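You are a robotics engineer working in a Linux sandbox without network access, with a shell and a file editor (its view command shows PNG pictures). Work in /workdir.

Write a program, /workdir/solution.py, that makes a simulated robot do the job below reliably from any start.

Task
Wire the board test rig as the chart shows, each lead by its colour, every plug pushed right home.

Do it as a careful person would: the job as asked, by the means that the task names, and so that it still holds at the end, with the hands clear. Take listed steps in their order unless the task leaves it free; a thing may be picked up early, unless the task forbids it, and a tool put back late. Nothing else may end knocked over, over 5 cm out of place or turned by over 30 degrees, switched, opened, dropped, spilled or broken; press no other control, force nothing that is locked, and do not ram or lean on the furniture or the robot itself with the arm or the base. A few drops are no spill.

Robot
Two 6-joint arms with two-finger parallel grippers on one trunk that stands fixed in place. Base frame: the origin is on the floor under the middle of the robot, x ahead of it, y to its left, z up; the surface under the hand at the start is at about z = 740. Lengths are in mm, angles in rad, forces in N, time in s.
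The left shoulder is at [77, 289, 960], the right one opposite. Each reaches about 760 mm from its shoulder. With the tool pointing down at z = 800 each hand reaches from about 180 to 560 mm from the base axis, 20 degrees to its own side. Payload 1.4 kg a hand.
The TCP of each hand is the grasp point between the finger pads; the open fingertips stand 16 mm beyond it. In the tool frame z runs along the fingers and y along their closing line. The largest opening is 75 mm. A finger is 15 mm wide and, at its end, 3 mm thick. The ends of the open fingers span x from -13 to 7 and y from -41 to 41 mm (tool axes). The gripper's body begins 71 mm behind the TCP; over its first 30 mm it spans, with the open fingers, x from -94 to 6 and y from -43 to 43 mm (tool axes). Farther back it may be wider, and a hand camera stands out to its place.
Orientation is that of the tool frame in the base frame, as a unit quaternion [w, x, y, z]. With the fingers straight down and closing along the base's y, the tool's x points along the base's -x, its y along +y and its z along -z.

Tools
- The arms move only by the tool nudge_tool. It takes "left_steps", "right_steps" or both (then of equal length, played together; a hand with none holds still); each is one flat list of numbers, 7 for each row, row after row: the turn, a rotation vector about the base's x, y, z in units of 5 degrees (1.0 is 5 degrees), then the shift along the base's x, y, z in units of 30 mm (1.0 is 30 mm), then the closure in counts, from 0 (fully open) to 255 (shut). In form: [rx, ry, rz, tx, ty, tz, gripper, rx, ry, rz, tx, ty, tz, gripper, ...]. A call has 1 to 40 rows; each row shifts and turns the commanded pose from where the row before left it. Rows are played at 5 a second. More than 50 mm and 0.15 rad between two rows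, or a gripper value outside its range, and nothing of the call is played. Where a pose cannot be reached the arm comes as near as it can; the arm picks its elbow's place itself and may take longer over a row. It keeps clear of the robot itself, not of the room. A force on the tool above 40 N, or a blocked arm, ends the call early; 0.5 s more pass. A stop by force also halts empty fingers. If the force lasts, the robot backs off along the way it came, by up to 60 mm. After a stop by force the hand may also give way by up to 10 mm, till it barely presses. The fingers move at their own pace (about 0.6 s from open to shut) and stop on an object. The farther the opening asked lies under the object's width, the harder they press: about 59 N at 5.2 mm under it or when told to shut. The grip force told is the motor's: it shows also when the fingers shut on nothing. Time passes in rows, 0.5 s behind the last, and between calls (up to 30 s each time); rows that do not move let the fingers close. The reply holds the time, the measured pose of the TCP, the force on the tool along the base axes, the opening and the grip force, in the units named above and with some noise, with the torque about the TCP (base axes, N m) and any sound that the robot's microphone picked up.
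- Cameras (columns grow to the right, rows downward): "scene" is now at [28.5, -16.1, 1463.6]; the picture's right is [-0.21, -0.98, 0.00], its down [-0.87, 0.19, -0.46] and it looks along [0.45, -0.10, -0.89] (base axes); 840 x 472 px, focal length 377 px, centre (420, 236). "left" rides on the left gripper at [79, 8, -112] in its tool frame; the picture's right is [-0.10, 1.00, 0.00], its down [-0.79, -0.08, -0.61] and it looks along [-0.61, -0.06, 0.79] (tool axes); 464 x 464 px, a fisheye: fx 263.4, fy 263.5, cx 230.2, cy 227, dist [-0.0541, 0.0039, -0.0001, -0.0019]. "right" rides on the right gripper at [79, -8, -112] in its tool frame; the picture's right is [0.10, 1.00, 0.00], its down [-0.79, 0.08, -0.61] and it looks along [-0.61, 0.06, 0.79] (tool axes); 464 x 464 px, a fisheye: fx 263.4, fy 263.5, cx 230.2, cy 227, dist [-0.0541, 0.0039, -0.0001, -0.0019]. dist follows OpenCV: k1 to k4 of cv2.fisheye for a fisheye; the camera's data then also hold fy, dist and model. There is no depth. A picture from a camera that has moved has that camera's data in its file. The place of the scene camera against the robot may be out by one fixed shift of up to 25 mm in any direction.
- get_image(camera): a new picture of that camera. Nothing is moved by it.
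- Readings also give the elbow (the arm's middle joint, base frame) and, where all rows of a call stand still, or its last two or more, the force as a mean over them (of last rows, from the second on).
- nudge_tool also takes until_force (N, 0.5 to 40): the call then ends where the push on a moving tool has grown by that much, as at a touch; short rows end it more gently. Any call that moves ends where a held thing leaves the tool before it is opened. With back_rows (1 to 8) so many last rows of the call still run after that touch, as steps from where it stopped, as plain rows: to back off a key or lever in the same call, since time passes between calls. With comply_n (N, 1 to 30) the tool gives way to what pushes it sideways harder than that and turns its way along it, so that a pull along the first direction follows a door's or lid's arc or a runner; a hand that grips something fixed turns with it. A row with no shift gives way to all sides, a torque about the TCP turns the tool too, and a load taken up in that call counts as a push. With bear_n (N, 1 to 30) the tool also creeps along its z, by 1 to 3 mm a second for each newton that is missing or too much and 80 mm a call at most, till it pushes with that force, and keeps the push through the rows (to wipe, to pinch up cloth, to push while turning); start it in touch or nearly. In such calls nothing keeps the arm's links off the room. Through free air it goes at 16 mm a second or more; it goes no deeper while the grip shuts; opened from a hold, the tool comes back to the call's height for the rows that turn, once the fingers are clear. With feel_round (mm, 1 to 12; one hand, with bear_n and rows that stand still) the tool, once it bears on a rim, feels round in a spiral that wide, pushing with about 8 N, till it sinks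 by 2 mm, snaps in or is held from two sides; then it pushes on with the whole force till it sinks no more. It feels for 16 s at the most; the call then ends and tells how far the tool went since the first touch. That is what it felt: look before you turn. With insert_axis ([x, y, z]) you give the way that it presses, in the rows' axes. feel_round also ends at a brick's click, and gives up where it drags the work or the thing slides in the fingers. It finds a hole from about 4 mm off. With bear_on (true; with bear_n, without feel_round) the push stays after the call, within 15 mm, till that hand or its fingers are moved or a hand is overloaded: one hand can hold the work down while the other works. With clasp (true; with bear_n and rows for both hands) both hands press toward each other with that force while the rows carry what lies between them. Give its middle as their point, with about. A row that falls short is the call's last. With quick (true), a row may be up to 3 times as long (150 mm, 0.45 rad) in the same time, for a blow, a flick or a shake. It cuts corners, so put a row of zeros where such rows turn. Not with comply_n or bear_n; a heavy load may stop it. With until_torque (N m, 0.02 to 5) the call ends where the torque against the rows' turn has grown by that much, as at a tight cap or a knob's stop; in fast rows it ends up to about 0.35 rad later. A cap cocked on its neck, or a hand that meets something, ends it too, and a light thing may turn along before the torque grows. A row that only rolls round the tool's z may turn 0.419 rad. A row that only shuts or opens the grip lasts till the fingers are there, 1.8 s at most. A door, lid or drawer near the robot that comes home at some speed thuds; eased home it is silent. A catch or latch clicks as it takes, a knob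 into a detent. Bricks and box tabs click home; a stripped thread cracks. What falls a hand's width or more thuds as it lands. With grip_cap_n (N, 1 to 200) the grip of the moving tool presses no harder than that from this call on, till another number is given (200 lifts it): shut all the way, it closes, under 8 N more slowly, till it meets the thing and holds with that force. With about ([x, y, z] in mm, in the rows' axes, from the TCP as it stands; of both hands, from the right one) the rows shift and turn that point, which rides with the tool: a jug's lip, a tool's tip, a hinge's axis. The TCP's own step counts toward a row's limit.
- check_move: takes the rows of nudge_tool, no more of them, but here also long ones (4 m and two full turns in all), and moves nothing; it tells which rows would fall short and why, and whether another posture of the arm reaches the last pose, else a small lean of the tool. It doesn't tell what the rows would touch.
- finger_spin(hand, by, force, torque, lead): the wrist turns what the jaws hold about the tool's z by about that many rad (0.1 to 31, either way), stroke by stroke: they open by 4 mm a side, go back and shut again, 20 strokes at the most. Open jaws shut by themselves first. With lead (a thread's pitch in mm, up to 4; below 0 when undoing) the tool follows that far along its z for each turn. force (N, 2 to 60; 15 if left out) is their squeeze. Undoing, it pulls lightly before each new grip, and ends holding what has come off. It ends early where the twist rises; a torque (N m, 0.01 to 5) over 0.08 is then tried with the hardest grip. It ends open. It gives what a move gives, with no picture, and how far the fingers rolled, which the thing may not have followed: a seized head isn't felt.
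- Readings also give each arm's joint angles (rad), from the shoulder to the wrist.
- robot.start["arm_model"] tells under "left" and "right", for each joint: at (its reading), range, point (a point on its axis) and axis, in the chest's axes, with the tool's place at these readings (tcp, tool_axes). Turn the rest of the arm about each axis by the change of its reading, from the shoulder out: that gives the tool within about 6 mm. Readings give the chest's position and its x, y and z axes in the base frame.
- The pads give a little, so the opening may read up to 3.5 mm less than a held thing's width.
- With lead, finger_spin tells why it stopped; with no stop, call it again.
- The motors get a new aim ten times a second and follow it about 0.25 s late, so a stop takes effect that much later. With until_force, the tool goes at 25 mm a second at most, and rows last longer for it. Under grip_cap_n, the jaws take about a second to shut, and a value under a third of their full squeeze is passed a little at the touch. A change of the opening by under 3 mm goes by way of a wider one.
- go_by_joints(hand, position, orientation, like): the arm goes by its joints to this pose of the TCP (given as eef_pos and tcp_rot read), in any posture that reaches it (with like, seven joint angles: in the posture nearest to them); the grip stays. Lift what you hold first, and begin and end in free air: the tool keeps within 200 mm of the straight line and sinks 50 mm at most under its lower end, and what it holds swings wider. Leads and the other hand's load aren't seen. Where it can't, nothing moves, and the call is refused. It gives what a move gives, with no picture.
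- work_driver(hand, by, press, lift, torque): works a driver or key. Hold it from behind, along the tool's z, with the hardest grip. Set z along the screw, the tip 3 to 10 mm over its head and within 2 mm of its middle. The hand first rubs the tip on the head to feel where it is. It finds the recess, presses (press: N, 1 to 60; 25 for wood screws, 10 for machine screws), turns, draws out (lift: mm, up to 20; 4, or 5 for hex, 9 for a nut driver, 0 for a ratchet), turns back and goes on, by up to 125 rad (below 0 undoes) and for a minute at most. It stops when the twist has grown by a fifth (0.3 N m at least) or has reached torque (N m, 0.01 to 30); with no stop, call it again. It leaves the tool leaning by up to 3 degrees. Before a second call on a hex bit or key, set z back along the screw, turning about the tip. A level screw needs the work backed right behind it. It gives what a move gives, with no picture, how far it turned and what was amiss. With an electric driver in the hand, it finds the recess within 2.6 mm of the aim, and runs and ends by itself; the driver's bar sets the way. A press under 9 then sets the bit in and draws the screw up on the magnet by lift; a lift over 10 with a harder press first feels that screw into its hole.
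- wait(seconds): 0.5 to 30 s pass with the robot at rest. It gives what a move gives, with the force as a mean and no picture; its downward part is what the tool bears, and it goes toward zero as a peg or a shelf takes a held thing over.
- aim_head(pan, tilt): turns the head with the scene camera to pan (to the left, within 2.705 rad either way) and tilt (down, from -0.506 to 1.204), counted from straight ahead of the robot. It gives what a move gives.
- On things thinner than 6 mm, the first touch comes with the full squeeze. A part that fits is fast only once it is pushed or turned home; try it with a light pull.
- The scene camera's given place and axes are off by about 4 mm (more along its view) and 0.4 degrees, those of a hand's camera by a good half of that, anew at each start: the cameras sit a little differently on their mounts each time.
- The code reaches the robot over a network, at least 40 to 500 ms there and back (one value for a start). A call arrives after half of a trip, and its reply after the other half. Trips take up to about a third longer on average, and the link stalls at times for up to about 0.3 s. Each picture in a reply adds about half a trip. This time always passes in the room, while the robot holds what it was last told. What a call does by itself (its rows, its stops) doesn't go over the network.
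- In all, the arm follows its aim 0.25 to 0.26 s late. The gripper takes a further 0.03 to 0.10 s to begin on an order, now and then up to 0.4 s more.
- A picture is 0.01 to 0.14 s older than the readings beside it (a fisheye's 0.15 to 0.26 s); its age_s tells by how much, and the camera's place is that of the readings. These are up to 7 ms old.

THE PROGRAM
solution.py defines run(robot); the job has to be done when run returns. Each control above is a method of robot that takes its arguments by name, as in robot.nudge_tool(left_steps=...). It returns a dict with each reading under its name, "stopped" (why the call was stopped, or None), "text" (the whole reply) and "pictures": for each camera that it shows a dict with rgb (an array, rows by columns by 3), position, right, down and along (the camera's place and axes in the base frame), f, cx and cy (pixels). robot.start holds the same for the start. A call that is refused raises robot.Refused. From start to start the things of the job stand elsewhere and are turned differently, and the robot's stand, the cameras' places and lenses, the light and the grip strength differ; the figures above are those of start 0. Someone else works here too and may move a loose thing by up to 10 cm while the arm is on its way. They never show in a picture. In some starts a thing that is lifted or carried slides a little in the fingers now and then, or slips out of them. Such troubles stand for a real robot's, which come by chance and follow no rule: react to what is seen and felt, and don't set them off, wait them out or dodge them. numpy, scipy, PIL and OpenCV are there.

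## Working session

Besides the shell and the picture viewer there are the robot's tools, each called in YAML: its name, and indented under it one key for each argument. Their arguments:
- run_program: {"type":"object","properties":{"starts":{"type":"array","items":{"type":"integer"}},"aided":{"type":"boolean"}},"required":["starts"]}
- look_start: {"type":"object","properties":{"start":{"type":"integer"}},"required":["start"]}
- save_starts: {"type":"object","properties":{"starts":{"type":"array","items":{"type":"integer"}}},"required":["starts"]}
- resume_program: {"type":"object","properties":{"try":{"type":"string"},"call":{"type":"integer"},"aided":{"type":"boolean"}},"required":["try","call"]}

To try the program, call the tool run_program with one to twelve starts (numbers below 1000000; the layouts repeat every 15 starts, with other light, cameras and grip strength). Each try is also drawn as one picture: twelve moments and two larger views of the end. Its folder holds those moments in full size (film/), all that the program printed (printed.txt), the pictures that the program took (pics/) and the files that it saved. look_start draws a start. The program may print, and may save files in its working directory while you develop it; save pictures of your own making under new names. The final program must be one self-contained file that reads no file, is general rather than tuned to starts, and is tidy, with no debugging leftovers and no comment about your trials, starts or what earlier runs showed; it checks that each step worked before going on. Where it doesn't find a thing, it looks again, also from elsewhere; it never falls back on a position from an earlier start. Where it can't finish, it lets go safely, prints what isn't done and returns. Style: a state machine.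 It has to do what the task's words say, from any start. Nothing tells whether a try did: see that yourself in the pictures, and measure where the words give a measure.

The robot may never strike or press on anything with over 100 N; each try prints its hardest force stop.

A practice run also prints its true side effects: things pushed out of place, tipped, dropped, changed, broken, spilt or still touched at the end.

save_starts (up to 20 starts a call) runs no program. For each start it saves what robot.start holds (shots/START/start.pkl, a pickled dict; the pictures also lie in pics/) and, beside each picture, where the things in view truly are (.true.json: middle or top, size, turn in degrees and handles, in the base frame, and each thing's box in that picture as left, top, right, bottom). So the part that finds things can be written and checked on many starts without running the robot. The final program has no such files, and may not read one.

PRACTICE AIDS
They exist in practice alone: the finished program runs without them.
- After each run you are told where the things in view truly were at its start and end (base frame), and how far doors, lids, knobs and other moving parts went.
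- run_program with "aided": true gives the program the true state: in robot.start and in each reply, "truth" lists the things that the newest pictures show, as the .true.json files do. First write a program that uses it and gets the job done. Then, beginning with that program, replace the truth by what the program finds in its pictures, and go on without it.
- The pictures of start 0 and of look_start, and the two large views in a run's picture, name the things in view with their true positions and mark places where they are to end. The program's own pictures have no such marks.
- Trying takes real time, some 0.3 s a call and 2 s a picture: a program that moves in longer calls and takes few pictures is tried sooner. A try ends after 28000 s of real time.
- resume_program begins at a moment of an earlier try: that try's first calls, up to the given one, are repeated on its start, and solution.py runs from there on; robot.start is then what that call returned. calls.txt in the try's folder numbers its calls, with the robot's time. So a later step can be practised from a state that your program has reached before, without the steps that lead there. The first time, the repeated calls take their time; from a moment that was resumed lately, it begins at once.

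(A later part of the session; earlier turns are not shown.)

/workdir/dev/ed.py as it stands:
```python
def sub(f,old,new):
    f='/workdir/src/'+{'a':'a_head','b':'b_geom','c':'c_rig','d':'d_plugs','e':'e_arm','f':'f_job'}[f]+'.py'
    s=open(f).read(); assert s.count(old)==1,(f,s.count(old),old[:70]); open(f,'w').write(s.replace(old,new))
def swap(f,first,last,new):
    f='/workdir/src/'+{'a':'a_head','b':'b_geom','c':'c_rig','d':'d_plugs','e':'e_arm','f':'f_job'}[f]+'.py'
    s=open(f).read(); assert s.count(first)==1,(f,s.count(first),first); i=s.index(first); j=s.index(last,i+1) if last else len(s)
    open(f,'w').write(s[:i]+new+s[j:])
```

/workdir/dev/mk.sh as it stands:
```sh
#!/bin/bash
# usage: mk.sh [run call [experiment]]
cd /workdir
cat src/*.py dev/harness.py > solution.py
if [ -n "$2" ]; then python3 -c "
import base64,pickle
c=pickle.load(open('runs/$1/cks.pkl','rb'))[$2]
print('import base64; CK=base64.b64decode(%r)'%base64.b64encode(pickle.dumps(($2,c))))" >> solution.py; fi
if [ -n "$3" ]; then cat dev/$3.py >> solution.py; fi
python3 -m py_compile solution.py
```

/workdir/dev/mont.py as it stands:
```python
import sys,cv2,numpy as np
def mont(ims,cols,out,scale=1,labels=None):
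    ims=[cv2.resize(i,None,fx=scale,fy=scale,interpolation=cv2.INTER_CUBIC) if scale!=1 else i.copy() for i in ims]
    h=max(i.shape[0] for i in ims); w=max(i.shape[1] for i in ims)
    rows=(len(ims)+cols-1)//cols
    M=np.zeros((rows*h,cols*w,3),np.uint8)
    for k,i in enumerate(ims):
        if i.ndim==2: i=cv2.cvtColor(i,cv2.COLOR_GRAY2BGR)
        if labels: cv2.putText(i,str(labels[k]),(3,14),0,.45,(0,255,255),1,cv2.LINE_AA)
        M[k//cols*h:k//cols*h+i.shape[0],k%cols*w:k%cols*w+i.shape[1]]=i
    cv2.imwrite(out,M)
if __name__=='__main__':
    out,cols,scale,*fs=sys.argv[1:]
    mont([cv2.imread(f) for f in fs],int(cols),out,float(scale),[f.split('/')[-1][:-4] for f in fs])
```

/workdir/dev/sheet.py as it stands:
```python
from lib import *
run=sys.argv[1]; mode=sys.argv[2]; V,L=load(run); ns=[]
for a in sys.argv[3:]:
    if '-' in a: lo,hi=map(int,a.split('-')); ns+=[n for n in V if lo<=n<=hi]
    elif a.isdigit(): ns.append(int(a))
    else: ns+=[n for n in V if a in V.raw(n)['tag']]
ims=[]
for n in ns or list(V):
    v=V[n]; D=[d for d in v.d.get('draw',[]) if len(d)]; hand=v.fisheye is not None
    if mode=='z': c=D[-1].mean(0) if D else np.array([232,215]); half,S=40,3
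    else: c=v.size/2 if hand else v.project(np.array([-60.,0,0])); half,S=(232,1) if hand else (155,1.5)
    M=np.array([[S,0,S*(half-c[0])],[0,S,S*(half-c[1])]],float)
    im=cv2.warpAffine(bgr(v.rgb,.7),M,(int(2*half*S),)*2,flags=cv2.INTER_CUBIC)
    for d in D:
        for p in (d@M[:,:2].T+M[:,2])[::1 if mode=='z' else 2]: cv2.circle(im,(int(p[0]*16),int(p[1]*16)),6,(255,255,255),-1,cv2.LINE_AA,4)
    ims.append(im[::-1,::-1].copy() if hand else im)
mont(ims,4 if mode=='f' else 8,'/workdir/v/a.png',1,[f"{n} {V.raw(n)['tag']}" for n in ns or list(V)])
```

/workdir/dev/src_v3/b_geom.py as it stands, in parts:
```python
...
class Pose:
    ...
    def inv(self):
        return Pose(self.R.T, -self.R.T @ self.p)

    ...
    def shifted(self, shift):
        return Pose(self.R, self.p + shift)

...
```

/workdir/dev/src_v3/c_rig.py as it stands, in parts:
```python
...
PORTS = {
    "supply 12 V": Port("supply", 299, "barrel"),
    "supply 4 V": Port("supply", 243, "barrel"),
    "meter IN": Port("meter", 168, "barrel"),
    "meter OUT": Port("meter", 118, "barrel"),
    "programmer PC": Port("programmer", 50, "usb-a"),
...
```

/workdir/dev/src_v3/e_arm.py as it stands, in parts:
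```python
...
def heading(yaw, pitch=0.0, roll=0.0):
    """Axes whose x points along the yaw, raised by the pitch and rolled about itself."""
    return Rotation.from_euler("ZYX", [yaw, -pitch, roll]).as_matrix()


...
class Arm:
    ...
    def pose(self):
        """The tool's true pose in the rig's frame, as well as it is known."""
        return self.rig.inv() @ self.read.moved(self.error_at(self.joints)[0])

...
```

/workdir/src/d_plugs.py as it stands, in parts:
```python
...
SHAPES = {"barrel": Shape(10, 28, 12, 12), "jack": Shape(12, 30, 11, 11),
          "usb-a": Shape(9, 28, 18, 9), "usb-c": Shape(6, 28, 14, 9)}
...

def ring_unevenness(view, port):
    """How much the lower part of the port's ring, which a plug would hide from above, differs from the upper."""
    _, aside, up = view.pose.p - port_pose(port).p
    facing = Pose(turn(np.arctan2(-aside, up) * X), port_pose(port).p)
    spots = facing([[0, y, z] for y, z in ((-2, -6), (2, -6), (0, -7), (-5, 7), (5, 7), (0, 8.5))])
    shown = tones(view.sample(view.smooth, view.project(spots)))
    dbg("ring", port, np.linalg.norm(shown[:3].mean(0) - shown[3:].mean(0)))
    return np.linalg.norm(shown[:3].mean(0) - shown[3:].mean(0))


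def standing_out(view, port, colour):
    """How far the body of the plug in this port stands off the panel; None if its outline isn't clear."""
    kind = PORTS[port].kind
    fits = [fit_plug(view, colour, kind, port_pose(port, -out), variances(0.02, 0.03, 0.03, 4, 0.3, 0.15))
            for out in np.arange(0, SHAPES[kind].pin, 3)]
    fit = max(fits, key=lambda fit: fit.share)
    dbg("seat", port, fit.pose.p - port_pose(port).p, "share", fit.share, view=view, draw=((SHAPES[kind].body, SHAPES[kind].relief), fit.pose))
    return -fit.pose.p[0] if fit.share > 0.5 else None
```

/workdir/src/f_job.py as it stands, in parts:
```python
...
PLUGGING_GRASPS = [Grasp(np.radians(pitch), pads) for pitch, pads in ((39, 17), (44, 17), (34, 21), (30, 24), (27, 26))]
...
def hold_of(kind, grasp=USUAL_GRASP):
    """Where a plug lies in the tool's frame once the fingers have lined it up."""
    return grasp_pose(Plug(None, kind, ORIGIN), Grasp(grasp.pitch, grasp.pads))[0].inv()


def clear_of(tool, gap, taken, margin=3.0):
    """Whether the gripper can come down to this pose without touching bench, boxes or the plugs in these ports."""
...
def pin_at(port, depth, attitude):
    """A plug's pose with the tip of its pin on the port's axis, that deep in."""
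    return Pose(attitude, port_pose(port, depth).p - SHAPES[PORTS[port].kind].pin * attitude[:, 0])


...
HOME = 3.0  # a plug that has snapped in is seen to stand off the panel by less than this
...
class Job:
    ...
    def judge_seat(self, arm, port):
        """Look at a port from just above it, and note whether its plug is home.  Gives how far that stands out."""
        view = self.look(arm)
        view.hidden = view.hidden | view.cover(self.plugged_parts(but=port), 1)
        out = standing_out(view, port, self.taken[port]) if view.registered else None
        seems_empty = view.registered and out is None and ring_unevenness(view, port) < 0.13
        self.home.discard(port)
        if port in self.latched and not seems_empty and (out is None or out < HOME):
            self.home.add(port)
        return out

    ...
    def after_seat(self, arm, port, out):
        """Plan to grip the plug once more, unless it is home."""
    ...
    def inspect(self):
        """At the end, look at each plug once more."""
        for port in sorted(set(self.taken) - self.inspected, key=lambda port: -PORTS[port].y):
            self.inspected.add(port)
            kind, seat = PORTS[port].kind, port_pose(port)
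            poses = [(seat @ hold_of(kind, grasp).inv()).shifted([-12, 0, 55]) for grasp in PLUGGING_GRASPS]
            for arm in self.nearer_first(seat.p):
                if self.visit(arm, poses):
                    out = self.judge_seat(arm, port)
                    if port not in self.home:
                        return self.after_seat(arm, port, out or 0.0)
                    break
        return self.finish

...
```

View /workdir/v/a.png

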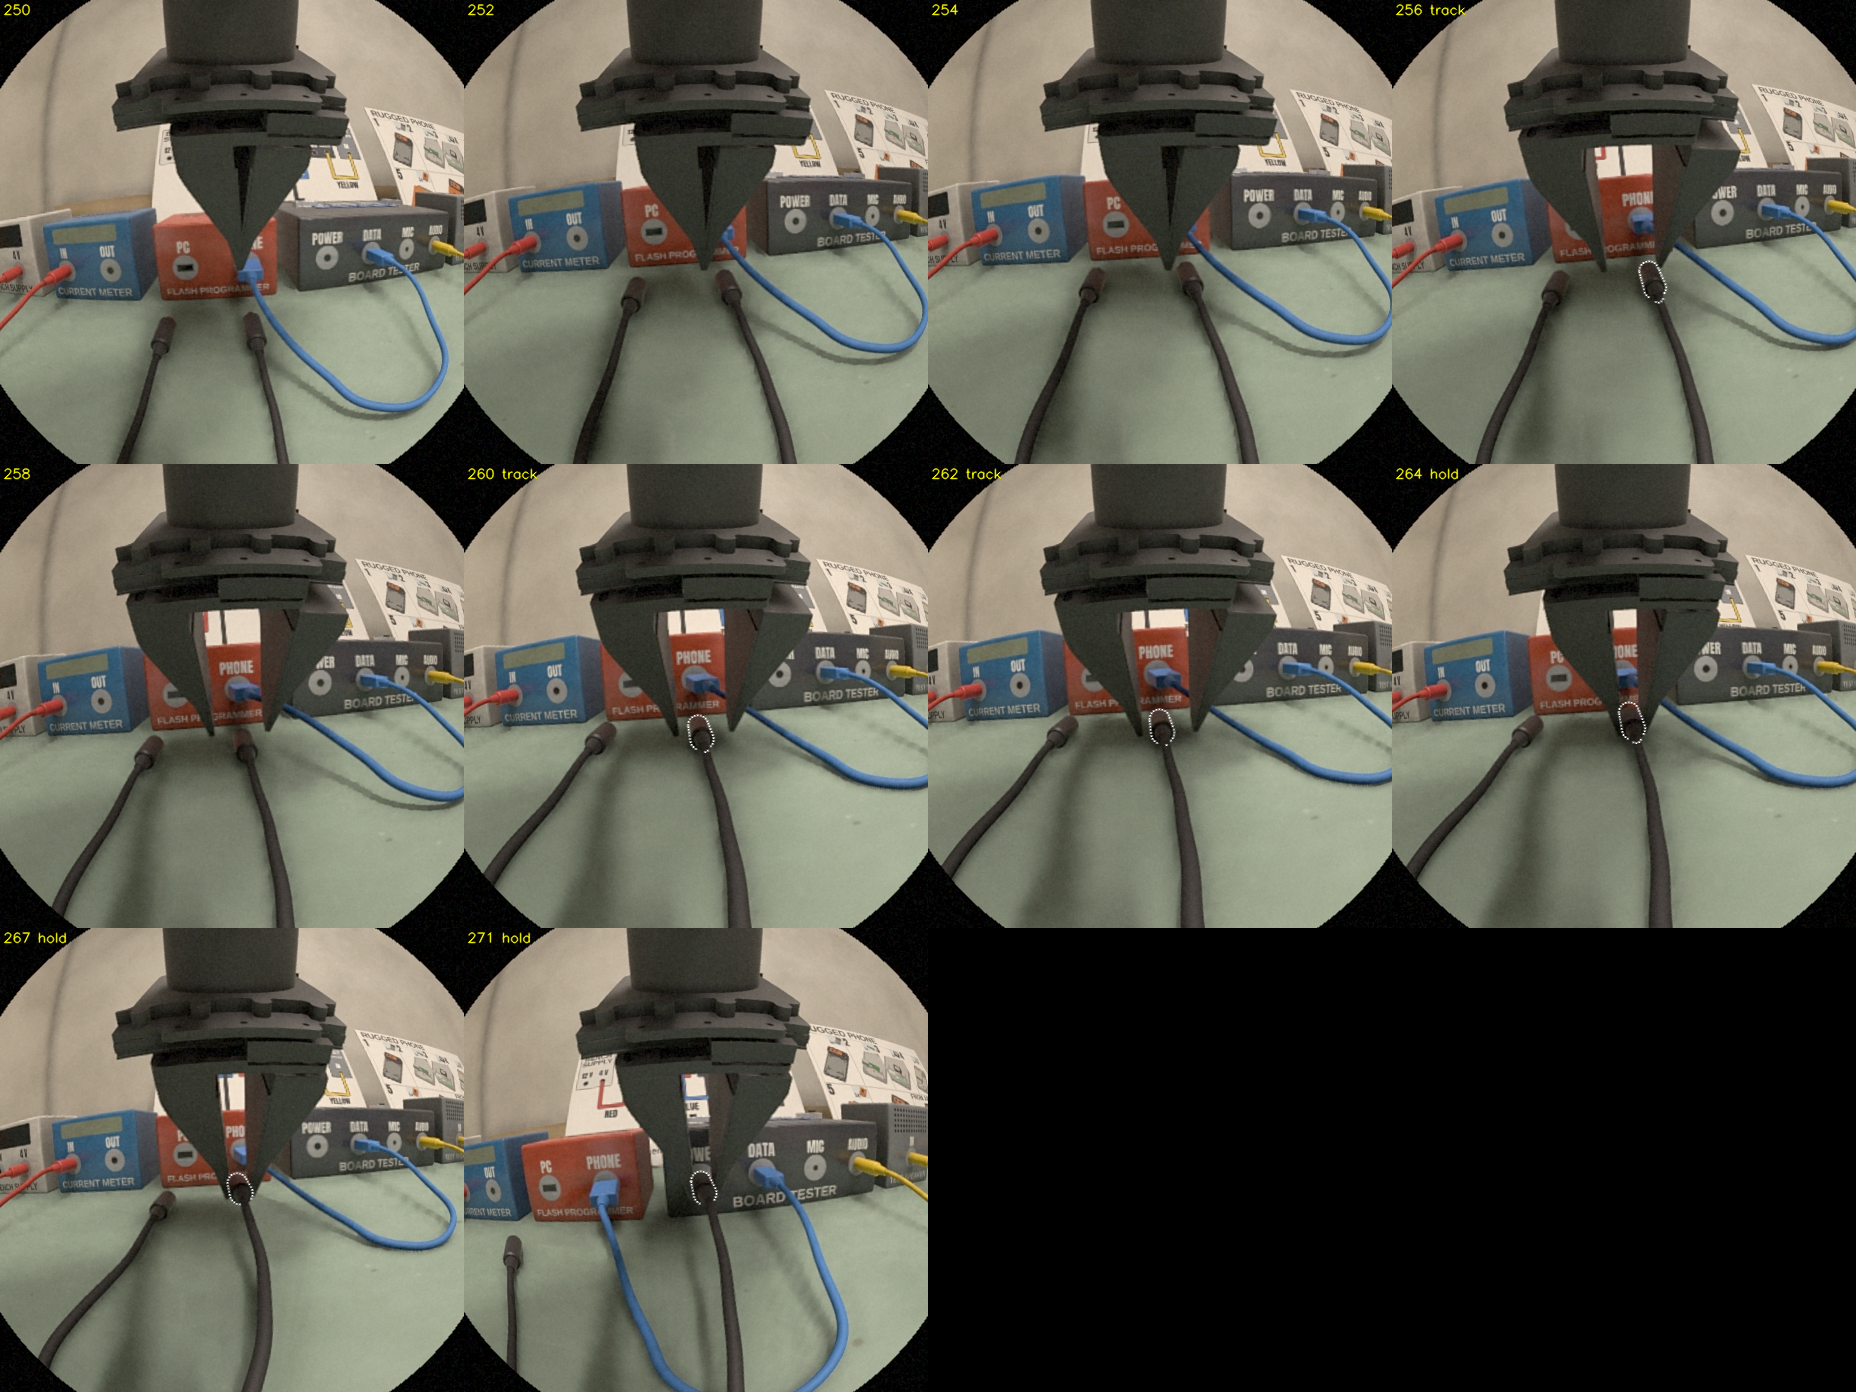

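```bash
cd /workdir; grep "seat\|ring" runs/025_start11/dbg.txt | cut -c1-100; echo; grep -h " seat " runs/02[13]_*/dbg.txt runs/018_start[568]/dbg.txt | awk '{print $4,$5,$NF}' | sort | awk '{k=$1" "$2; a[k]=a[k]" "$3} END{for(k in a) print k":"a[k]}'; cd dev; python3 sheet.py 025_start11 z seat
```

```text
 300   361 seat tester POWER [ 1.71 -0.04  0.  ] share 0.65
 336   404 seat meter OUT [1.34 0.07 0.  ] share 0.87
 340   407 seat supply 4 V [ 1.02 -0.16  0.01] share 1.00
 344   410 seat meter IN [ 0.93 -0.13  0.  ] share 1.00
 348   412 seat meter OUT [ 1.48 -0.08  0.01] share 0.92
 352   415 seat programmer PHONE [-4.9  -0.11 -0.  ] share 0.32
 352   415 ring programmer PHONE 0.63
 356   422 seat tester POWER [1.82 0.1  0.  ] share 0.67
 359   424 seat tester DATA [-0.5   0.07 -0.  ] share 0.93
 363   426 seat tester AUDIO [ 0.64 -0.03 -0.  ] share 1.00
 367   429 seat speaker IN [0.27 0.14 0.  ] share 1.00

meter IN: 0.90 0.94 0.94 0.96 0.98 0.98 1.00 1.00 1.00 1.00 1.00 1.00 1.00 1.00 1.00 1.00 1.00 1.00 1.00 1.00 1.00
tester DATA: 0.92 0.92 0.94 0.95 0.95 0.96 0.97 0.97 0.97 0.97 0.97 0.97 0.97 0.97 0.97 0.98 0.98 0.98 0.98 1.00
tester POWER: 0.41 0.59 0.60 0.61 0.63 0.64 0.64 0.65 0.65 0.66 0.69 0.70 0.70 0.70 0.73 0.74 0.74 0.79 0.84
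speaker IN: 0.94 0.98 0.98 0.98 1.00 1.00 1.00 1.00 1.00 1.00 1.00 1.00 1.00 1.00 1.00 1.00 1.00 1.00 1.00 1.00
supply 4: 0.09 0.11 0.96 0.98 0.98 0.98 0.98 0.98 1.00 1.00 1.00 1.00 1.00 1.00 1.00 1.00 1.00 1.00 1.00 1.00 1.00 1.00
tester AUDIO: 0.92 0.93 0.98 1.00 1.00 1.00 1.00 1.00 1.00 1.00 1.00 1.00 1.00 1.00 1.00 1.00 1.00 1.00 1.00 1.00
meter OUT: 0.81 0.83 0.83 0.85 0.85 0.85 0.86 0.86 0.87 0.88 0.88 0.88 0.88 0.88 0.91 0.92 0.94 0.98 0.98 1.00
programmer PHONE: 0.92 0.93 0.96 0.96 0.96 0.96 0.96 0.97 0.97 0.97 0.97 0.97 0.99 0.99 0.99 0.99 0.99 1.00 1.00 1.00
```

View /workdir/v/a.png

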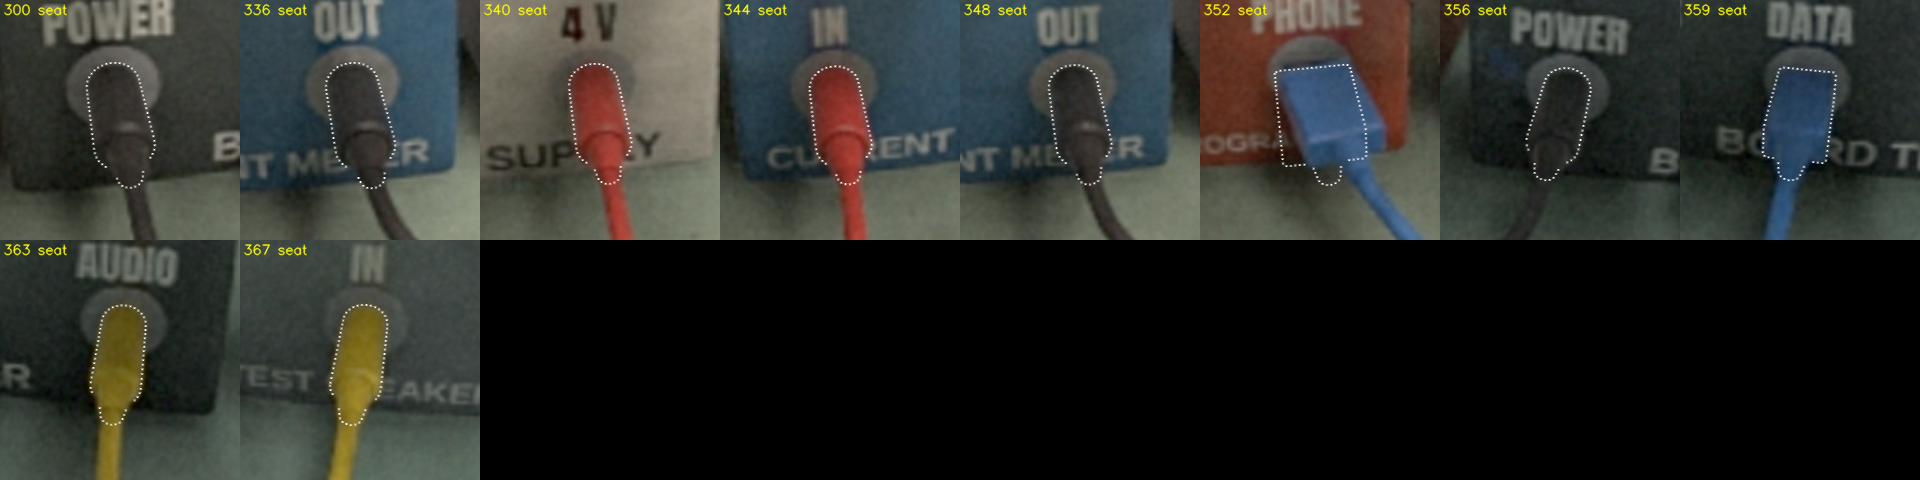

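```bash
cd /workdir/dev; python3 - <<'E'
from ed import *
swap('d','def ring_unevenness','def standing_out','')
sub('d','''    return -fit.pose.p[0] if fit.share > 0.5 else None''','''    return -fit.pose.p[0] if fit.share > (0.5 if colour == "black" else 0.65) else None''')
sub('d','None if its outline isn\'t clear."""','None unless it is seen to sit straight."""')
sub('f','''        seems_empty = view.registered and out is None and ring_unevenness(view, port) < 0.13
        self.home.discard(port)
        if port in self.latched and not seems_empty and (out is None or out < HOME):
''','''        self.home.discard(port)
        if port in self.latched and out is not None and out < HOME:
''')
sub('f','return self.after_seat(arm, port, out or 0.0)','return self.after_seat(arm, port, 2.0 if out is None else out)')
E
cd ..; grep "state inspect" runs/025_start11/dbg.txt; sed -n '1p;$p' runs/025_start11/calls.txt | cut -c1-100; dev/mk.sh 025_start11 336
```

```text
 336   404 state inspect
1 1.6 s nudge_tool
369 432.9 s nudge_tool
```

resume_program:
  try: "025_start11"
  call: 336

```text
start 11: the program ran to its end; ended at 460 s after 55 calls; force stops 0; side effects: none; picture: runs/026_start11/film.png
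truly, at the start (base frame, mm): red lead middle [360.0, 196.0, 743.0]; red plug middle [452.0, 214.0, 746.0], turned -96.0 degrees; red plug middle [446.0, 159.0, 746.0], turned -96.0 degrees; black lead middle [361.0, 86.0, 743.0]; black plug middle [450.0, 115.0, 746.0], turned -89.0 degrees; black plug middle [451.0, 59.0, 746.0], turned -89.0 degrees; blue lead middle [370.0, -8.0, 742.0]; blue plug middle [462.0, 12.0, 744.0], turned -95.0 degrees; blue plug middle [455.0, -44.0, 744.0], turned -95.0 degrees; yellow lead middle [301.0, -110.0, 743.0]; yellow plug middle [383.0, -63.0, 745.0], turned -77.0 degrees; yellow plug middle [396.0, -117.0, 745.0], turned -77.0 degrees
truly, at the end (base frame, mm): red lead middle [413.0, 263.0, 759.0]; red plug middle [501.0, 300.0, 770.0], turned -90.0 degrees; red plug middle [501.0, 225.0, 771.0], turned -91.0 degrees; black lead middle [426.0, 81.0, 761.0]; black plug middle [501.0, 175.0, 770.0], turned -90.0 degrees; black plug middle [501.0, -12.0, 770.0], turned -90.0 degrees; blue lead middle [415.0, -4.0, 755.0]; blue plug middle [500.0, 57.0, 769.0], turned -90.0 degrees; blue plug middle [499.0, -58.0, 770.0], turned -91.0 degrees; yellow lead middle [414.0, -194.0, 757.0]; yellow plug middle [503.0, -151.0, 770.0], turned -89.0 degrees; yellow plug middle [503.0, -235.0, 770.0], turned -90.0 degrees; orange back cover middle [416.0, -450.0, 768.0], turned -90.0 degrees; burnt port board middle [365.0, -590.0, 756.0], turned -90.0 degrees; rugged phone middle [435.0, -450.0, 759.0], turned -90.0 degrees; board rest middle [365.0, -590.0, 746.0], turned -90.0 degrees
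All leads are plugged in and home.
```

```bash
cd /workdir; python3 dev/sum.py 026; grep -v "NOGO" runs/026_start11/dbg.txt | cut -c1-150; dev/mk.sh
```

```text
026:11 REGRIP@353 p p p || 391 calls 460s 
 336     0 state <lambda>
 336     0 state next_lead
 336     0 state inspect
 340   407 seat supply 4 V [ 0.93 -0.11  0.01] share 1.00
 344   410 seat meter IN [ 1.25 -0.05  0.  ] share 0.90
 348   412 seat meter OUT [1.51 0.03 0.  ] share 0.91
 352   415 seat programmer PHONE [-5.01 -0.25  0.  ] share 0.59
 353   415 state regrip
 362   427 regrip gap 16.70
 363   427 hold [-0.06 -4.3  -0.18  0.63  0.16 -0.29] 0.88 wide [-5.26  1.55 -0.36] 0.89
 363   427 state push
 365   430 jump [-4.21 -0.73 -1.01]
 365   430 hold [-0.03 -0.72 -0.13  0.23 -0.18  0.08] 0.81 wide [-1.62  1.04 -0.01] 0.85
 365   430 pushed 13.00 [ 9.13 -0.71  0.44] False
 367   433 hold [-0.22 -0.   -0.05  0.04  0.   -0.08] 0.84 wide [-0.2   1.02 -0.45] 0.89
 367   433 pushed 17.00 [ 9.36 -0.67  0.31] False
 368   436 STOPPED left stopped in row 9 (left hand): the arm was blocked; the commanded pose is now the measured one
 369   436 jump [ 4.54 -0.1   1.57]
 369   436 hold [-0.17 -0.08 -0.15  0.13 -0.09  0.  ] 0.91 wide [-0.18  1.17 -0.44] 0.91
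 369   436 pushed 22.00 [ 9.38 -0.7   0.24] False
 369   436 state release
 373   441 seat programmer PHONE [-0.97  0.05 -0.  ] share 0.99
 373   441 state next_lead
 373   441 state inspect
 378   448 seat tester POWER [2.62 0.03 0.  ] share 0.76
 381   450 seat tester DATA [-0.97  0.07 -0.  ] share 0.98
 385   453 seat tester AUDIO [ 0.3  -0.13 -0.01] share 1.00
 389   456 seat speaker IN [-0.17  0.06  0.01] share 1.00
 389   456 state finish
 391   460 cpu 1.51
```

run_program:
  starts: [7,22,26,30,16,17,18,19]
  aided: true

```text
start 7: the program ran to its end; ended at 586 s after 542 calls; force stops 1, the hardest at 40 N; side effects: none; picture: runs/027_start7/film.png
truly, at the start (base frame, mm): red lead middle [275.0, 345.0, 743.0]; red plug middle [297.0, 436.0, 746.0], turned -31.0 degrees; red plug middle [345.0, 407.0, 746.0], turned -31.0 degrees; black lead middle [290.0, 204.0, 743.0]; black plug middle [328.0, 290.0, 746.0], turned -41.0 degrees; black plug middle [370.0, 253.0, 746.0], turned -41.0 degrees; blue lead middle [429.0, 136.0, 742.0]; blue plug middle [450.0, 227.0, 744.0], turned -30.0 degrees; blue plug middle [498.0, 198.0, 744.0], turned -30.0 degrees; yellow lead middle [599.0, 30.0, 743.0]; yellow plug middle [623.0, 122.0, 745.0], turned -32.0 degrees; yellow plug middle [670.0, 93.0, 745.0], turned -32.0 degrees
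truly, at the end (base frame, mm): red lead middle [247.0, 407.0, 759.0]; red plug middle [283.0, 494.0, 771.0], turned -44.0 degrees; red plug middle [336.0, 443.0, 770.0], turned -46.0 degrees; black lead middle [385.0, 286.0, 763.0]; black plug middle [372.0, 406.0, 771.0], turned -43.0 degrees; black plug middle [504.0, 275.0, 771.0], turned -46.0 degrees; blue lead middle [435.0, 223.0, 758.0]; blue plug middle [455.0, 324.0, 770.0], turned -45.0 degrees; blue plug middle [535.0, 241.0, 770.0], turned -45.0 degrees; yellow lead middle [570.0, 86.0, 757.0]; yellow plug middle [603.0, 179.0, 770.0], turned -45.0 degrees; yellow plug middle [663.0, 119.0, 770.0], turned -45.0 degrees
All leads are plugged in and home.

start 22: the program ran to its end; ended at 482 s after 522 calls; force stops 1, the hardest at 40 N; side effects: none; picture: runs/027_start22/film.png
truly, at the start (base frame, mm): red lead middle [275.0, 345.0, 743.0]; red plug middle [297.0, 436.0, 746.0], turned -31.0 degrees; red plug middle [345.0, 407.0, 746.0], turned -31.0 degrees; black lead middle [290.0, 204.0, 743.0]; black plug middle [328.0, 290.0, 746.0], turned -41.0 degrees; black plug middle [370.0, 253.0, 746.0], turned -41.0 degrees; blue lead middle [429.0, 136.0, 742.0]; blue plug middle [450.0, 227.0, 744.0], turned -30.0 degrees; blue plug middle [498.0, 198.0, 744.0], turned -30.0 degrees; yellow lead middle [599.0, 30.0, 743.0]; yellow plug middle [623.0, 122.0, 745.0], turned -32.0 degrees; yellow plug middle [670.0, 93.0, 745.0], turned -32.0 degrees; orange back cover middle [754.0, -95.0, 768.0], turned -45.0 degrees; burnt port board middle [817.0, -230.0, 756.0], turned -45.0 degrees; board rest middle [817.0, -230.0, 746.0], turned -45.0 degrees
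truly, at the end (base frame, mm): red lead middle [248.0, 407.0, 759.0]; red plug middle [283.0, 495.0, 771.0], turned -44.0 degrees; red plug middle [336.0, 442.0, 770.0], turned -45.0 degrees; black lead middle [385.0, 287.0, 762.0]; black plug middle [372.0, 407.0, 771.0], turned -45.0 degrees; black plug middle [504.0, 275.0, 770.0], turned -45.0 degrees; blue lead middle [435.0, 223.0, 757.0]; blue plug middle [455.0, 324.0, 770.0], turned -45.0 degrees; blue plug middle [535.0, 241.0, 770.0], turned -45.0 degrees; yellow lead middle [570.0, 85.0, 757.0]; yellow plug middle [603.0, 179.0, 770.0], turned -45.0 degrees; yellow plug middle [663.0, 118.0, 770.0], turned -44.0 degrees
All leads are plugged in and home.

start 26: the program ran to its end; ended at 414 s after 358 calls; force stops 0; side effects: none; picture: runs/027_start26/film.png
truly, at the start (base frame, mm): red lead middle [360.0, 196.0, 743.0]; red plug middle [451.0, 215.0, 746.0], turned -96.0 degrees; red plug middle [446.0, 159.0, 746.0], turned -96.0 degrees; black lead middle [361.0, 86.0, 743.0]; black plug middle [450.0, 115.0, 746.0], turned -89.0 degrees; black plug middle [451.0, 59.0, 746.0], turned -89.0 degrees; blue lead middle [370.0, -8.0, 742.0]; blue plug middle [462.0, 12.0, 744.0], turned -95.0 degrees; blue plug middle [455.0, -43.0, 744.0], turned -95.0 degrees; yellow lead middle [301.0, -110.0, 743.0]; yellow plug middle [383.0, -62.0, 745.0], turned -77.0 degrees; yellow plug middle [396.0, -117.0, 745.0], turned -77.0 degrees; orange back cover middle [416.0, -450.0, 768.0], turned -90.0 degrees; rugged phone middle [435.0, -450.0, 759.0], turned -90.0 degrees
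truly, at the end (base frame, mm): red lead middle [413.0, 263.0, 758.0]; red plug middle [501.0, 300.0, 770.0], turned -90.0 degrees; red plug middle [501.0, 225.0, 770.0], turned -90.0 degrees; black lead middle [425.0, 80.0, 761.0]; black plug middle [501.0, 175.0, 770.0], turned -89.0 degrees; black plug middle [500.0, -12.0, 770.0], turned -91.0 degrees; blue lead middle [415.0, 0.0, 757.0]; blue plug middle [500.0, 57.0, 770.0], turned -90.0 degrees; blue plug middle [499.0, -58.0, 770.0], turned -90.0 degrees; yellow lead middle [414.0, -194.0, 756.0]; yellow plug middle [503.0, -150.0, 770.0], turned -89.0 degrees; yellow plug middle [503.0, -235.0, 770.0], turned -90.0 degrees; orange back cover middle [416.0, -450.0, 768.0], turned -90.0 degrees; burnt port board middle [365.0, -590.0, 756.0], turned -90.0 degrees; rugged phone middle [435.0, -450.0, 759.0], turned -90.0 degrees; board rest middle [365.0, -590.0, 746.0], turned -90.0 degrees
All leads are plugged in and home.

start 30: the program ran to its end; ended at 404 s after 346 calls; force stops 0; side effects: none; picture: runs/027_start30/film.png
truly, at the start (base frame, mm): red lead middle [344.0, 137.0, 743.0]; red plug middle [414.0, 200.0, 746.0], turned -66.0 degrees; red plug middle [437.0, 149.0, 746.0], turned -66.0 degrees; black lead middle [245.0, 6.0, 742.0]; black plug middle [338.0, 2.0, 746.0], turned -109.0 degrees; black plug middle [319.0, -51.0, 746.0], turned -110.0 degrees; blue lead middle [365.0, -48.0, 743.0]; blue plug middle [448.0, -12.0, 744.0], turned -77.0 degrees; blue plug middle [460.0, -67.0, 744.0], turned -77.0 degrees; yellow lead middle [384.0, -278.0, 743.0]; yellow plug middle [476.0, -255.0, 745.0], turned -93.0 degrees; yellow plug middle [473.0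, -311.0, 745.0], turned -93.0 degrees
truly, at the end (base frame, mm): red lead middle [413.0, 212.0, 758.0]; red plug middle [501.0, 250.0, 770.0], turned -90.0 degrees; red plug middle [501.0, 175.0, 770.0], turned -90.0 degrees; black lead middle [425.0, 30.0, 762.0]; black plug middle [501.0, 125.0, 770.0], turned -89.0 degrees; black plug middle [500.0, -62.0, 771.0], turned -90.0 degrees; blue lead middle [416.0, -44.0, 758.0]; blue plug middle [500.0, 7.0, 770.0], turned -90.0 degrees; blue plug middle [499.0, -108.0, 770.0], turned -91.0 degrees; yellow lead middle [414.0, -242.0, 758.0]; yellow plug middle [503.0, -200.0, 770.0], turned -90.0 degrees; yellow plug middle [503.0, -285.0, 770.0], turned -90.0 degrees; orange back cover middle [416.0, -500.0, 768.0], turned -90.0 degrees; rugged phone middle [435.0, -500.0, 759.0], turned -90.0 degrees; burnt port board middle [365.0, -640.0, 756.0], turned -90.0 degrees; board rest middle [365.0, -640.0, 746.0], turned -90.0 degrees
All leads are plugged in and home.

start 16: the program ran to its end; ended at 482 s after 359 calls; force stops 0; side effects: none; picture: runs/027_start16/film.png
truly, at the start (base frame, mm): red lead middle [295.0, 143.0, 743.0]; red plug middle [389.0, 145.0, 746.0], turned -106.0 degrees; red plug middle [373.0, 91.0, 746.0], turned -106.0 degrees; black lead middle [324.0, -20.0, 743.0]; black plug middle [404.0, 28.0, 746.0], turned -76.0 degrees; black plug middle [418.0, -26.0, 746.0], turned -76.0 degrees; blue lead middle [325.0, -112.0, 742.0]; blue plug middle [417.0, -94.0, 744.0], turned -97.0 degrees; blue plug middle [409.0, -149.0, 744.0], turned -97.0 degrees; yellow lead middle [355.0, -274.0, 743.0]; yellow plug middle [447.0, -248.0, 745.0],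 turned -91.0 degrees; yellow plug middle [446.0, -304.0, 745.0], turned -91.0 degrees
truly, at the end (base frame, mm): red lead middle [413.0, 162.0, 759.0]; red plug middle [501.0, 200.0, 770.0], turned -90.0 degrees; red plug middle [501.0, 125.0, 771.0], turned -91.0 degrees; black lead middle [425.0, -18.0, 762.0]; black plug middle [501.0, 75.0, 770.0], turned -90.0 degrees; black plug middle [500.0, -112.0, 770.0], turned -91.0 degrees; blue lead middle [415.0, -100.0, 757.0]; blue plug middle [500.0, -43.0, 770.0], turned -90.0 degrees; blue plug middle [499.0, -158.0, 770.0], turned -91.0 degrees; yellow lead middle [414.0, -293.0, 757.0]; yellow plug middle [503.0, -250.0, 770.0], turned -90.0 degrees; yellow plug middle [503.0, -335.0, 770.0], turned -90.0 degrees; orange back cover middle [416.0, -550.0, 768.0], turned -90.0 degrees; rugged phone middle [435.0, -550.0, 759.0], turned -90.0 degrees; burnt port board middle [365.0, -690.0, 756.0], turned -90.0 degrees; board rest middle [365.0, -690.0, 746.0], turned -90.0 degrees
All leads are plugged in and home.

start 17: the program ran to its end; ended at 399 s after 345 calls; force stops 0; side effects: none; picture: runs/027_start17/film.png
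truly, at the start (base frame, mm): red lead middle [314.0, 102.0, 743.0]; red plug middle [405.0, 121.0, 746.0], turned -96.0 degrees; red plug middle [400.0, 66.0, 746.0], turned -96.0 degrees; black lead middle [314.0, -30.0, 743.0]; black plug middle [392.0, 21.0, 746.0], turned -73.0 degrees; black plug middle [408.0, -32.0, 746.0], turned -73.0 degrees; blue lead middle [379.0, -148.0, 742.0]; blue plug middle [468.0, -120.0, 744.0], turned -90.0 degrees; blue plug middle [466.0, -176.0, 744.0], turned -90.0 degrees; yellow lead middle [317.0, -294.0, 743.0]; yellow plug middle [394.0, -237.0, 745.0], turned -71.0 degrees; yellow plug middle [412.0, -290.0, 745.0], turned -71.0 degrees
truly, at the end (base frame, mm): red lead middle [413.0, 163.0, 757.0]; red plug middle [501.0, 200.0, 770.0], turned -90.0 degrees; red plug middle [501.0, 125.0, 770.0], turned -90.0 degrees; black lead middle [425.0, -20.0, 762.0]; black plug middle [501.0, 74.0, 771.0], turned -89.0 degrees; black plug middle [501.0, -112.0, 770.0], turned -91.0 degrees; blue lead middle [415.0, -100.0, 757.0]; blue plug middle [500.0, -43.0, 770.0], turned -90.0 degrees; blue plug middle [499.0, -158.0, 770.0], turned -90.0 degrees; yellow lead middle [414.0, -292.0, 758.0]; yellow plug middle [503.0, -250.0, 770.0], turned -90.0 degrees; yellow plug middle [503.0, -335.0, 770.0], turned -90.0 degrees; orange back cover middle [416.0, -550.0, 768.0], turned -90.0 degrees; rugged phone middle [435.0, -550.0, 759.0], turned -90.0 degrees; burnt port board middle [365.0, -690.0, 756.0], turned -90.0 degrees; board rest middle [365.0, -690.0, 746.0], turned -90.0 degrees
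All leads are plugged in and home.

start 18: the program ran to its end; ended at 417 s after 384 calls; force stops 0; side effects: none; picture: runs/027_start18/film.png
truly, at the start (base frame, mm): red lead middle [289.0, 172.0, 743.0]; red plug middle [382.0, 205.0, 746.0], turned -82.0 degrees; red plug middle [373.0, 148.0, 746.0], turned -88.0 degrees; black lead middle [317.0, 117.0, 744.0]; black plug middle [403.0, 84.0, 746.0], turned -127.0 degrees; black plug middle [374.0, 43.0, 746.0], turned -127.0 degrees; blue lead middle [285.0, -135.0, 742.0]; blue plug middle [359.0, -90.0, 744.0], turned -81.0 degrees; blue plug middle [382.0, -139.0, 744.0], turned -81.0 degrees; yellow lead middle [271.0, -183.0, 745.0]; yellow plug middle [363.0, -199.0, 746.0], turned -115.0 degrees; yellow plug middle [346.0, -241.0, 745.0], turned -113.0 degrees; orange back cover middle [366.0, -500.0, 768.0], turned -90.0 degrees; rugged phone middle [385.0, -500.0, 759.0], turned -90.0 degrees
truly, at the end (base frame, mm): red lead middle [384.0, 174.0, 760.0]; red plug middle [451.0, 249.0, 770.0], turned -89.0 degrees; red plug middle [451.0, 174.0, 770.0], turned -89.0 degrees; black lead middle [377.0, 38.0, 763.0]; black plug middle [451.0, 125.0, 770.0], turned -90.0 degrees; black plug middle [451.0, -62.0, 770.0], turned -91.0 degrees; blue lead middle [365.0, -50.0, 757.0]; blue plug middle [451.0, 7.0, 770.0], turned -90.0 degrees; blue plug middle [449.0, -108.0, 770.0], turned -91.0 degrees; yellow lead middle [364.0, -242.0, 758.0]; yellow plug middle [453.0, -200.0, 770.0], turned -90.0 degrees; yellow plug middle [453.0, -285.0, 770.0], turned -90.0 degrees; orange back cover middle [366.0, -500.0, 768.0], turned -90.0 degrees; rugged phone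 middle [385.0, -500.0, 759.0], turned -90.0 degrees; burnt port board middle [315.0, -640.0, 756.0], turned -90.0 degrees; board rest middle [315.0, -640.0, 746.0], turned -90.0 degrees
All leads are plugged in and home.

start 19: the program ran to its end; ended at 397 s after 361 calls; force stops 0; side effects: none; picture: runs/027_start19/film.png
truly, at the start (base frame, mm): red lead middle [238.0, 123.0, 743.0]; red plug middle [332.0, 126.0, 746.0], turned -106.0 degrees; red plug middle [317.0, 72.0, 746.0], turned -106.0 degrees; black lead middle [313.0, 18.0, 743.0]; black plug middle [401.0, 48.0, 746.0], turned -88.0 degrees; black plug middle [403.0, -8.0, 746.0], turned -88.0 degrees; blue lead middle [250.0, -99.0, 742.0]; blue plug middle [342.0, -81.0, 744.0], turned -97.0 degrees; blue plug middle [334.0, -136.0, 744.0], turned -97.0 degrees; yellow lead middle [305.0, -170.0, 743.0]; yellow plug middle [400.0, -166.0, 745.0], turned -105.0 degrees; yellow plug middle [386.0, -220.0, 745.0], turned -105.0 degrees; orange back cover middle [366.0, -550.0, 768.0], turned -90.0 degrees
truly, at the end (base frame, mm): red lead middle [363.0, 162.0, 758.0]; red plug middle [451.0, 200.0, 770.0], turned -90.0 degrees; red plug middle [451.0, 125.0, 770.0], turned -90.0 degrees; black lead middle [376.0, -19.0, 762.0]; black plug middle [451.0, 75.0, 770.0], turned -90.0 degrees; black plug middle [450.0, -112.0, 770.0], turned -90.0 degrees; blue lead middle [365.0, -100.0, 757.0]; blue plug middle [450.0, -43.0, 770.0], turned -90.0 degrees; blue plug middle [449.0, -158.0, 770.0], turned -90.0 degrees; yellow lead middle [364.0, -292.0, 757.0]; yellow plug middle [453.0, -250.0, 770.0], turned -90.0 degrees; yellow plug middle [453.0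, -335.0, 770.0], turned -90.0 degrees; orange back cover middle [366.0, -550.0, 768.0], turned -90.0 degrees; rugged phone middle [385.0, -550.0, 759.0], turned -90.0 degrees; burnt port board middle [315.0, -690.0, 756.0], turned -90.0 degrees; board rest middle [315.0, -690.0, 746.0], turned -90.0 degrees
All leads are plugged in and home.
```

```bash
cd /workdir; python3 dev/sum.py 027
```

```text
027:7 x98 | 114 L:4V x18 att[4,0,36] x4 p * | 176 L:IN FORCE@181 * U | 221 L:PHONE * | 259 L:DATA m m * | 321 L:POWER PART * | 369 L:OUT[27,-12,0] U U d d d * U SCAN@415 | 425 L:AUDIO[39,0,-12] d m * x | 480 L:IN[44,-12,0] U U U d att[0,0,-15] * || 542 calls 586s 
027:16 | 15 L:4V * | 51 L:IN * | 93 R:AUDIO * | 127 R:IN * | 169 R:PHONE * | 211 R:DATA m * | 259 R:POWER PART * | 305 L:OUT * || 359 calls 482s 
027:17 | 15 L:4V * | 51 L:IN * | 89 R:AUDIO * | 123 R:IN * | 163 R:PHONE * | 201 R:DATA * | 239 R:POWER PART slid@260 * | 283 R:OUT * || 345 calls 399s 
027:18 | 16 L:4V * | 52 L:IN d * | 98 R:IN * | 138 R:AUDIO * | 178 R:PHONE m * | 230 R:DATA * | 264 L:POWER d slid@281 p m slid@297 * | 322 L:OUT[44,12,0] * || 384 calls 416s 
027:19 | 15 L:4V x * | 57 L:IN * | 99 R:IN p * | 139 R:AUDIO * | 177 R:PHONE m * | 225 R:DATA * | 265 R:POWER slid@273 * | 303 L:OUT * || 361 calls 397s 
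027:22 x94 | 109 L:4V x18 att[4,0,36] x OOR@142 p p p x9 REGRIP@175 p * | 202 L:IN FORCE@207 * U | 247 L:PHONE * | 285 L:DATA * | 323 L:POWER PART * | 369 L:OUT[30,-12,0] U U d d d * | 419 L:AUDIO[39,0,-12] d * x | 460 L:IN[44,-12,0] U U x att[0,0,-27] * || 522 calls 482s 
027:26 | 16 L:4V * | 52 L:IN * | 92 R:IN * | 128 R:AUDIO[39,-12,0] * | 168 L:POWER slid@183 * | 208 L:OUT * | 244 L:PHONE PART d * | 290 R:DATA[30,0,0] * || 358 calls 414s 
027:30 | 16 L:4V * | 50 L:IN * | 88 R:AUDIO d * | 124 R:IN * | 160 R:PHONE * | 198 R:DATA * | 232 R:POWER d d * x2 | 283 R:OUT * || 346 calls 404s 
```

```bash
cd /workdir/dev; cat > g2.py <<'E'
from lib import *
def room(port,g,roll,skew=0,m=0):
    kind=PORTS[port].kind; sh=SHAPES[kind]
    home=pin_at(port,sh.pin,heading(np.radians(skew),0,np.radians(roll)))@hold_of(kind,g).inv()
    for d in np.arange(-15,20,.5):
        if not clear_of(home.shifted(d*X),sh.width,(),m): return float(d)
for g in PLUGGING_GRASPS:
  for m in (0,3):
    print(round(np.degrees(g.pitch)),g.pads,m,[room('supply 4 V',g,r,s,m) for r,s in ((0,0),(15,0),(27,0),(33,0),(36,0),(27,4),(36,4))])
E
python3 g2.py; grep -v "NOGO\| state " ../runs/027_start22/dbg.txt | awk '$1>=100 && $1<=250' | cut -c1-140; grep -h UNREG ../runs/027_start{7,22}/dbg.txt | tr '\n' ';'
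```

```text
39 17 0 [8.0, 8.0, 8.0, 7.0, 7.0, 6.0, 2.5]
39 17 3 [5.0, 4.5, 4.5, 4.0, 3.5, 2.0, -1.0]
44 17 0 [11.0, 11.0, 11.0, 11.0, 11.0, 9.5, 7.5]
44 17 3 [8.0, 8.0, 8.0, 8.0, 8.0, 5.5, 4.5]
34 21 0 [8.5, 8.0, 8.0, 6.0, 5.5, 6.0, 1.0]
34 21 3 [5.0, 4.5, 3.5, 2.5, 1.5, 0.0, -3.0]
30 24 0 [8.0, 7.0, 7.0, 5.0, 4.0, 5.5, 0.0]
30 24 3 [5.0, 4.0, 3.0, 1.0, 0.0, -0.5, -4.0]
27 26 0 [8.0, 6.5, 6.5, 3.0, 2.0, 5.5, -2.5]
27 26 3 [3.5, 2.5, 1.5, -1.0, -2.0, -2.0, -8.0]
 109    18 track [-31.3  194.76   6.04] [13.3   0.64 -0.01] share 0.98
 109    18 plan left supply 4 V [39.  0.  0.] 17 True
 111    28 track [-31.21 194.96   5.9 ] [13.82  1.14 -0.03] share 1.00
 115    34 track [-31.21 194.89   5.8 ] [13.31  1.34 -0.06] share 0.95
 115    34 down 0.67 0.01 1.50 False
 116    35 gap 10.50
 117    35 hold [-0.   -0.42  0.15  0.7   0.03  0.34] 0.82 wide [-1.96 -0.03  0.99] 0.88
 120    37 hold [ 0.01 -0.36 -0.02  0.04 -0.06  0.2 ] 0.86 wide [-0.83 -0.32  0.46] 0.89
 139    37 attitude [ 4. -0. 36.]
 142    42 STOPPED left left hand out of reach, approached as far as the arm can
 143    42 hold [-0.   -0.35 -0.11 -0.04 -0.02 -0.04] 0.84 wide [-1.09 -0.23  0.21] 0.86
 153    57 off [-0.39  0.31 -0.4 ] 0.70
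 155    62 tip [6.13 0.13 0.05] aim [0. 0.]
 157    65 hold [-0.    0.46 -0.29  0.01  0.01 -0.09] 0.81 wide [ 1.07  0.15 -0.28] 0.82
 157    65 pushed 13.00 [ 8.15  0.24 -0.16] False
 159    68 hold [-0.    0.03 -0.14 -0.01 -0.08 -0.  ] 0.82 wide [ 0.11 -0.06  0.02] 0.88
 159    68 pushed 17.00 [ 8.23  0.16 -0.2 ] False
 161    70 hold [ 0.    0.34 -0.06  0.04 -0.01 -0.01] 0.82 wide [ 0.74 -0.04 -0.09] 0.84
 161    70 pushed 22.00 [ 8.39  0.12 -0.23] False
 165    76 seat supply 4 V [-2.27  0.11  0.  ] share 1.00
 184    88 regrip gap 10.50
 185    88 hold [-0.   -2.06 -0.82 -0.27  0.1  -0.19] 0.84 wide [-2.45  0.16 -0.26] 0.84
 187    92 hold [-0.   -0.03 -0.1   0.03 -0.    0.02] 0.86 wide [-0.1   0.04  0.04] 0.86
 187    92 pushed 13.00 [10.28 -0.06  0.21] False
 188    94 TEXT ['heard: snap']
 192    99 seat supply 4 V [0.48 0.02 0.02] share 0.94
 195   103 plugs red [barrel [-18. 134.] -20 0.61]
 195   103 room red [inf]
 200   106 plugs red [barrel [-20. 135.] -20 0.87]
 202   106 track [-19.67 134.46   6.05] [-20.76   0.86  -0.02] share 1.00
 202   106 plan left meter IN [39.  0.  0.] 17 True
 204   108 track [-19.61 134.72   6.28] [-20.53   0.77  -0.02] share 1.00
 207   113 STOPPED left stopped in row 7 (left hand): the force on the tool passed its limit at 40 N (the readings are from after the 
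 208   113 track [-19.48 134.8    5.89] [-20.01   0.81  -0.03] share 0.95
 208   113 down 0.41 0.41 1.16 False
 209   115 gap 10.10
 210   115 hold [-0.    0.26  0.16  0.01  0.04  0.03] 0.82 wide [ 1.23 -0.48  0.1 ] 0.86
 213   116 hold [ 0.01  0.31  0.03  0.08 -0.01  0.25] 0.84 wide [ 0.39 -0.15  0.33] 0.85
 214   116 attitude [ 0. -0.  0.]
 217   119 hold [-0.    0.06 -0.09 -0.07 -0.1  -0.15] 0.78 wide [ 0.48 -0.66 -0.05] 0.80
 223   128 off [0.61 0.79 0.66] 0.70
 225   133 tip [ 4.45 -0.08  0.21] aim [0. 0.]
 226   136 TEXT ['heard: snap']
 230   141 seat meter IN [ 0.65 -0.12  0.03] share 1.00
 233   144 plugs yellow [jack [ -24. -258.] 12 0.53] [jack [  -1. -313.] 6 0.50]
 233   144 plugs blue [usb-a [-71. -61.] 14 0.71] [usb-c [ -57. -115.] 14 0.71]
 233   144 plugs black [barrel [-113.   68.] 4 0.74] [barrel [-109.   12.] 4 0.74]
 233   144 room yellow [ inf  inf 144.  89. 277. 222.]
 233   144 room blue [ inf  inf 146. 199.  74.  20.]
 233   144 room black [ inf  inf 192. 245.   5.  52.]
 238   150 UNREGISTERED 0.36 0.67
 240   154 plugs yellow [jack [ -24. -258.] 12 0.52] [jack [  -1. -313.] 6 0.50]
 240   154 plugs blue [usb-a [-71. -61.] 14 0.72] [usb-c [ -57. -115.] 14 0.70]
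 240   154 plugs black [barrel [-113.   68.] 4 0.75] [barrel [-108.   12.] 4 0.74]
 240   154 room yellow [ inf  inf 144.  89. 277. 222.]
 240   154 room blue [ inf  inf 146. 200.  74.  20.]
 240   154 room black [ inf  inf 192. 246.   5.  52.]
 245   158 jump [5.02 2.81 0.18]
 245   158 plugs blue [usb-c [ -58. -115.] 14 0.90] [usb-a [-72. -61.] 14 0.90]
 247   158 track [-72.2  -60.45   4.37] [14.62 -0.89 -0.23] share 0.97
 247   158 plan left programmer PHONE [39.  0.  0.] 17 True
 249   161 track [-72.02 -60.38   4.07] [14.56 -0.81 -0.39] share 1.00
 212   145 UNREGISTERED 0.39 0.65; 375   368 UNREGISTERED 0.42 0.86; 377   371 UNREGISTERED 0.50 0.86; 415   423 UNREGISTERED 0.39 0.63; 484   515 UNREGISTERED 0.42 0.20; 486   519 UNREGISTERED 0.30 0.15; 488   523 UNREGISTERED 0.30 0.14; 238   150 UNREGISTERED 0.36 0.67; 375   310 UNREGISTERED 0.45 0.84; 377   314 UNREGISTERED 0.50 0.84; 464   419 UNREGISTERED 0.38 0.24; 466   423 UNREGISTERED 0.30 0.15;
```

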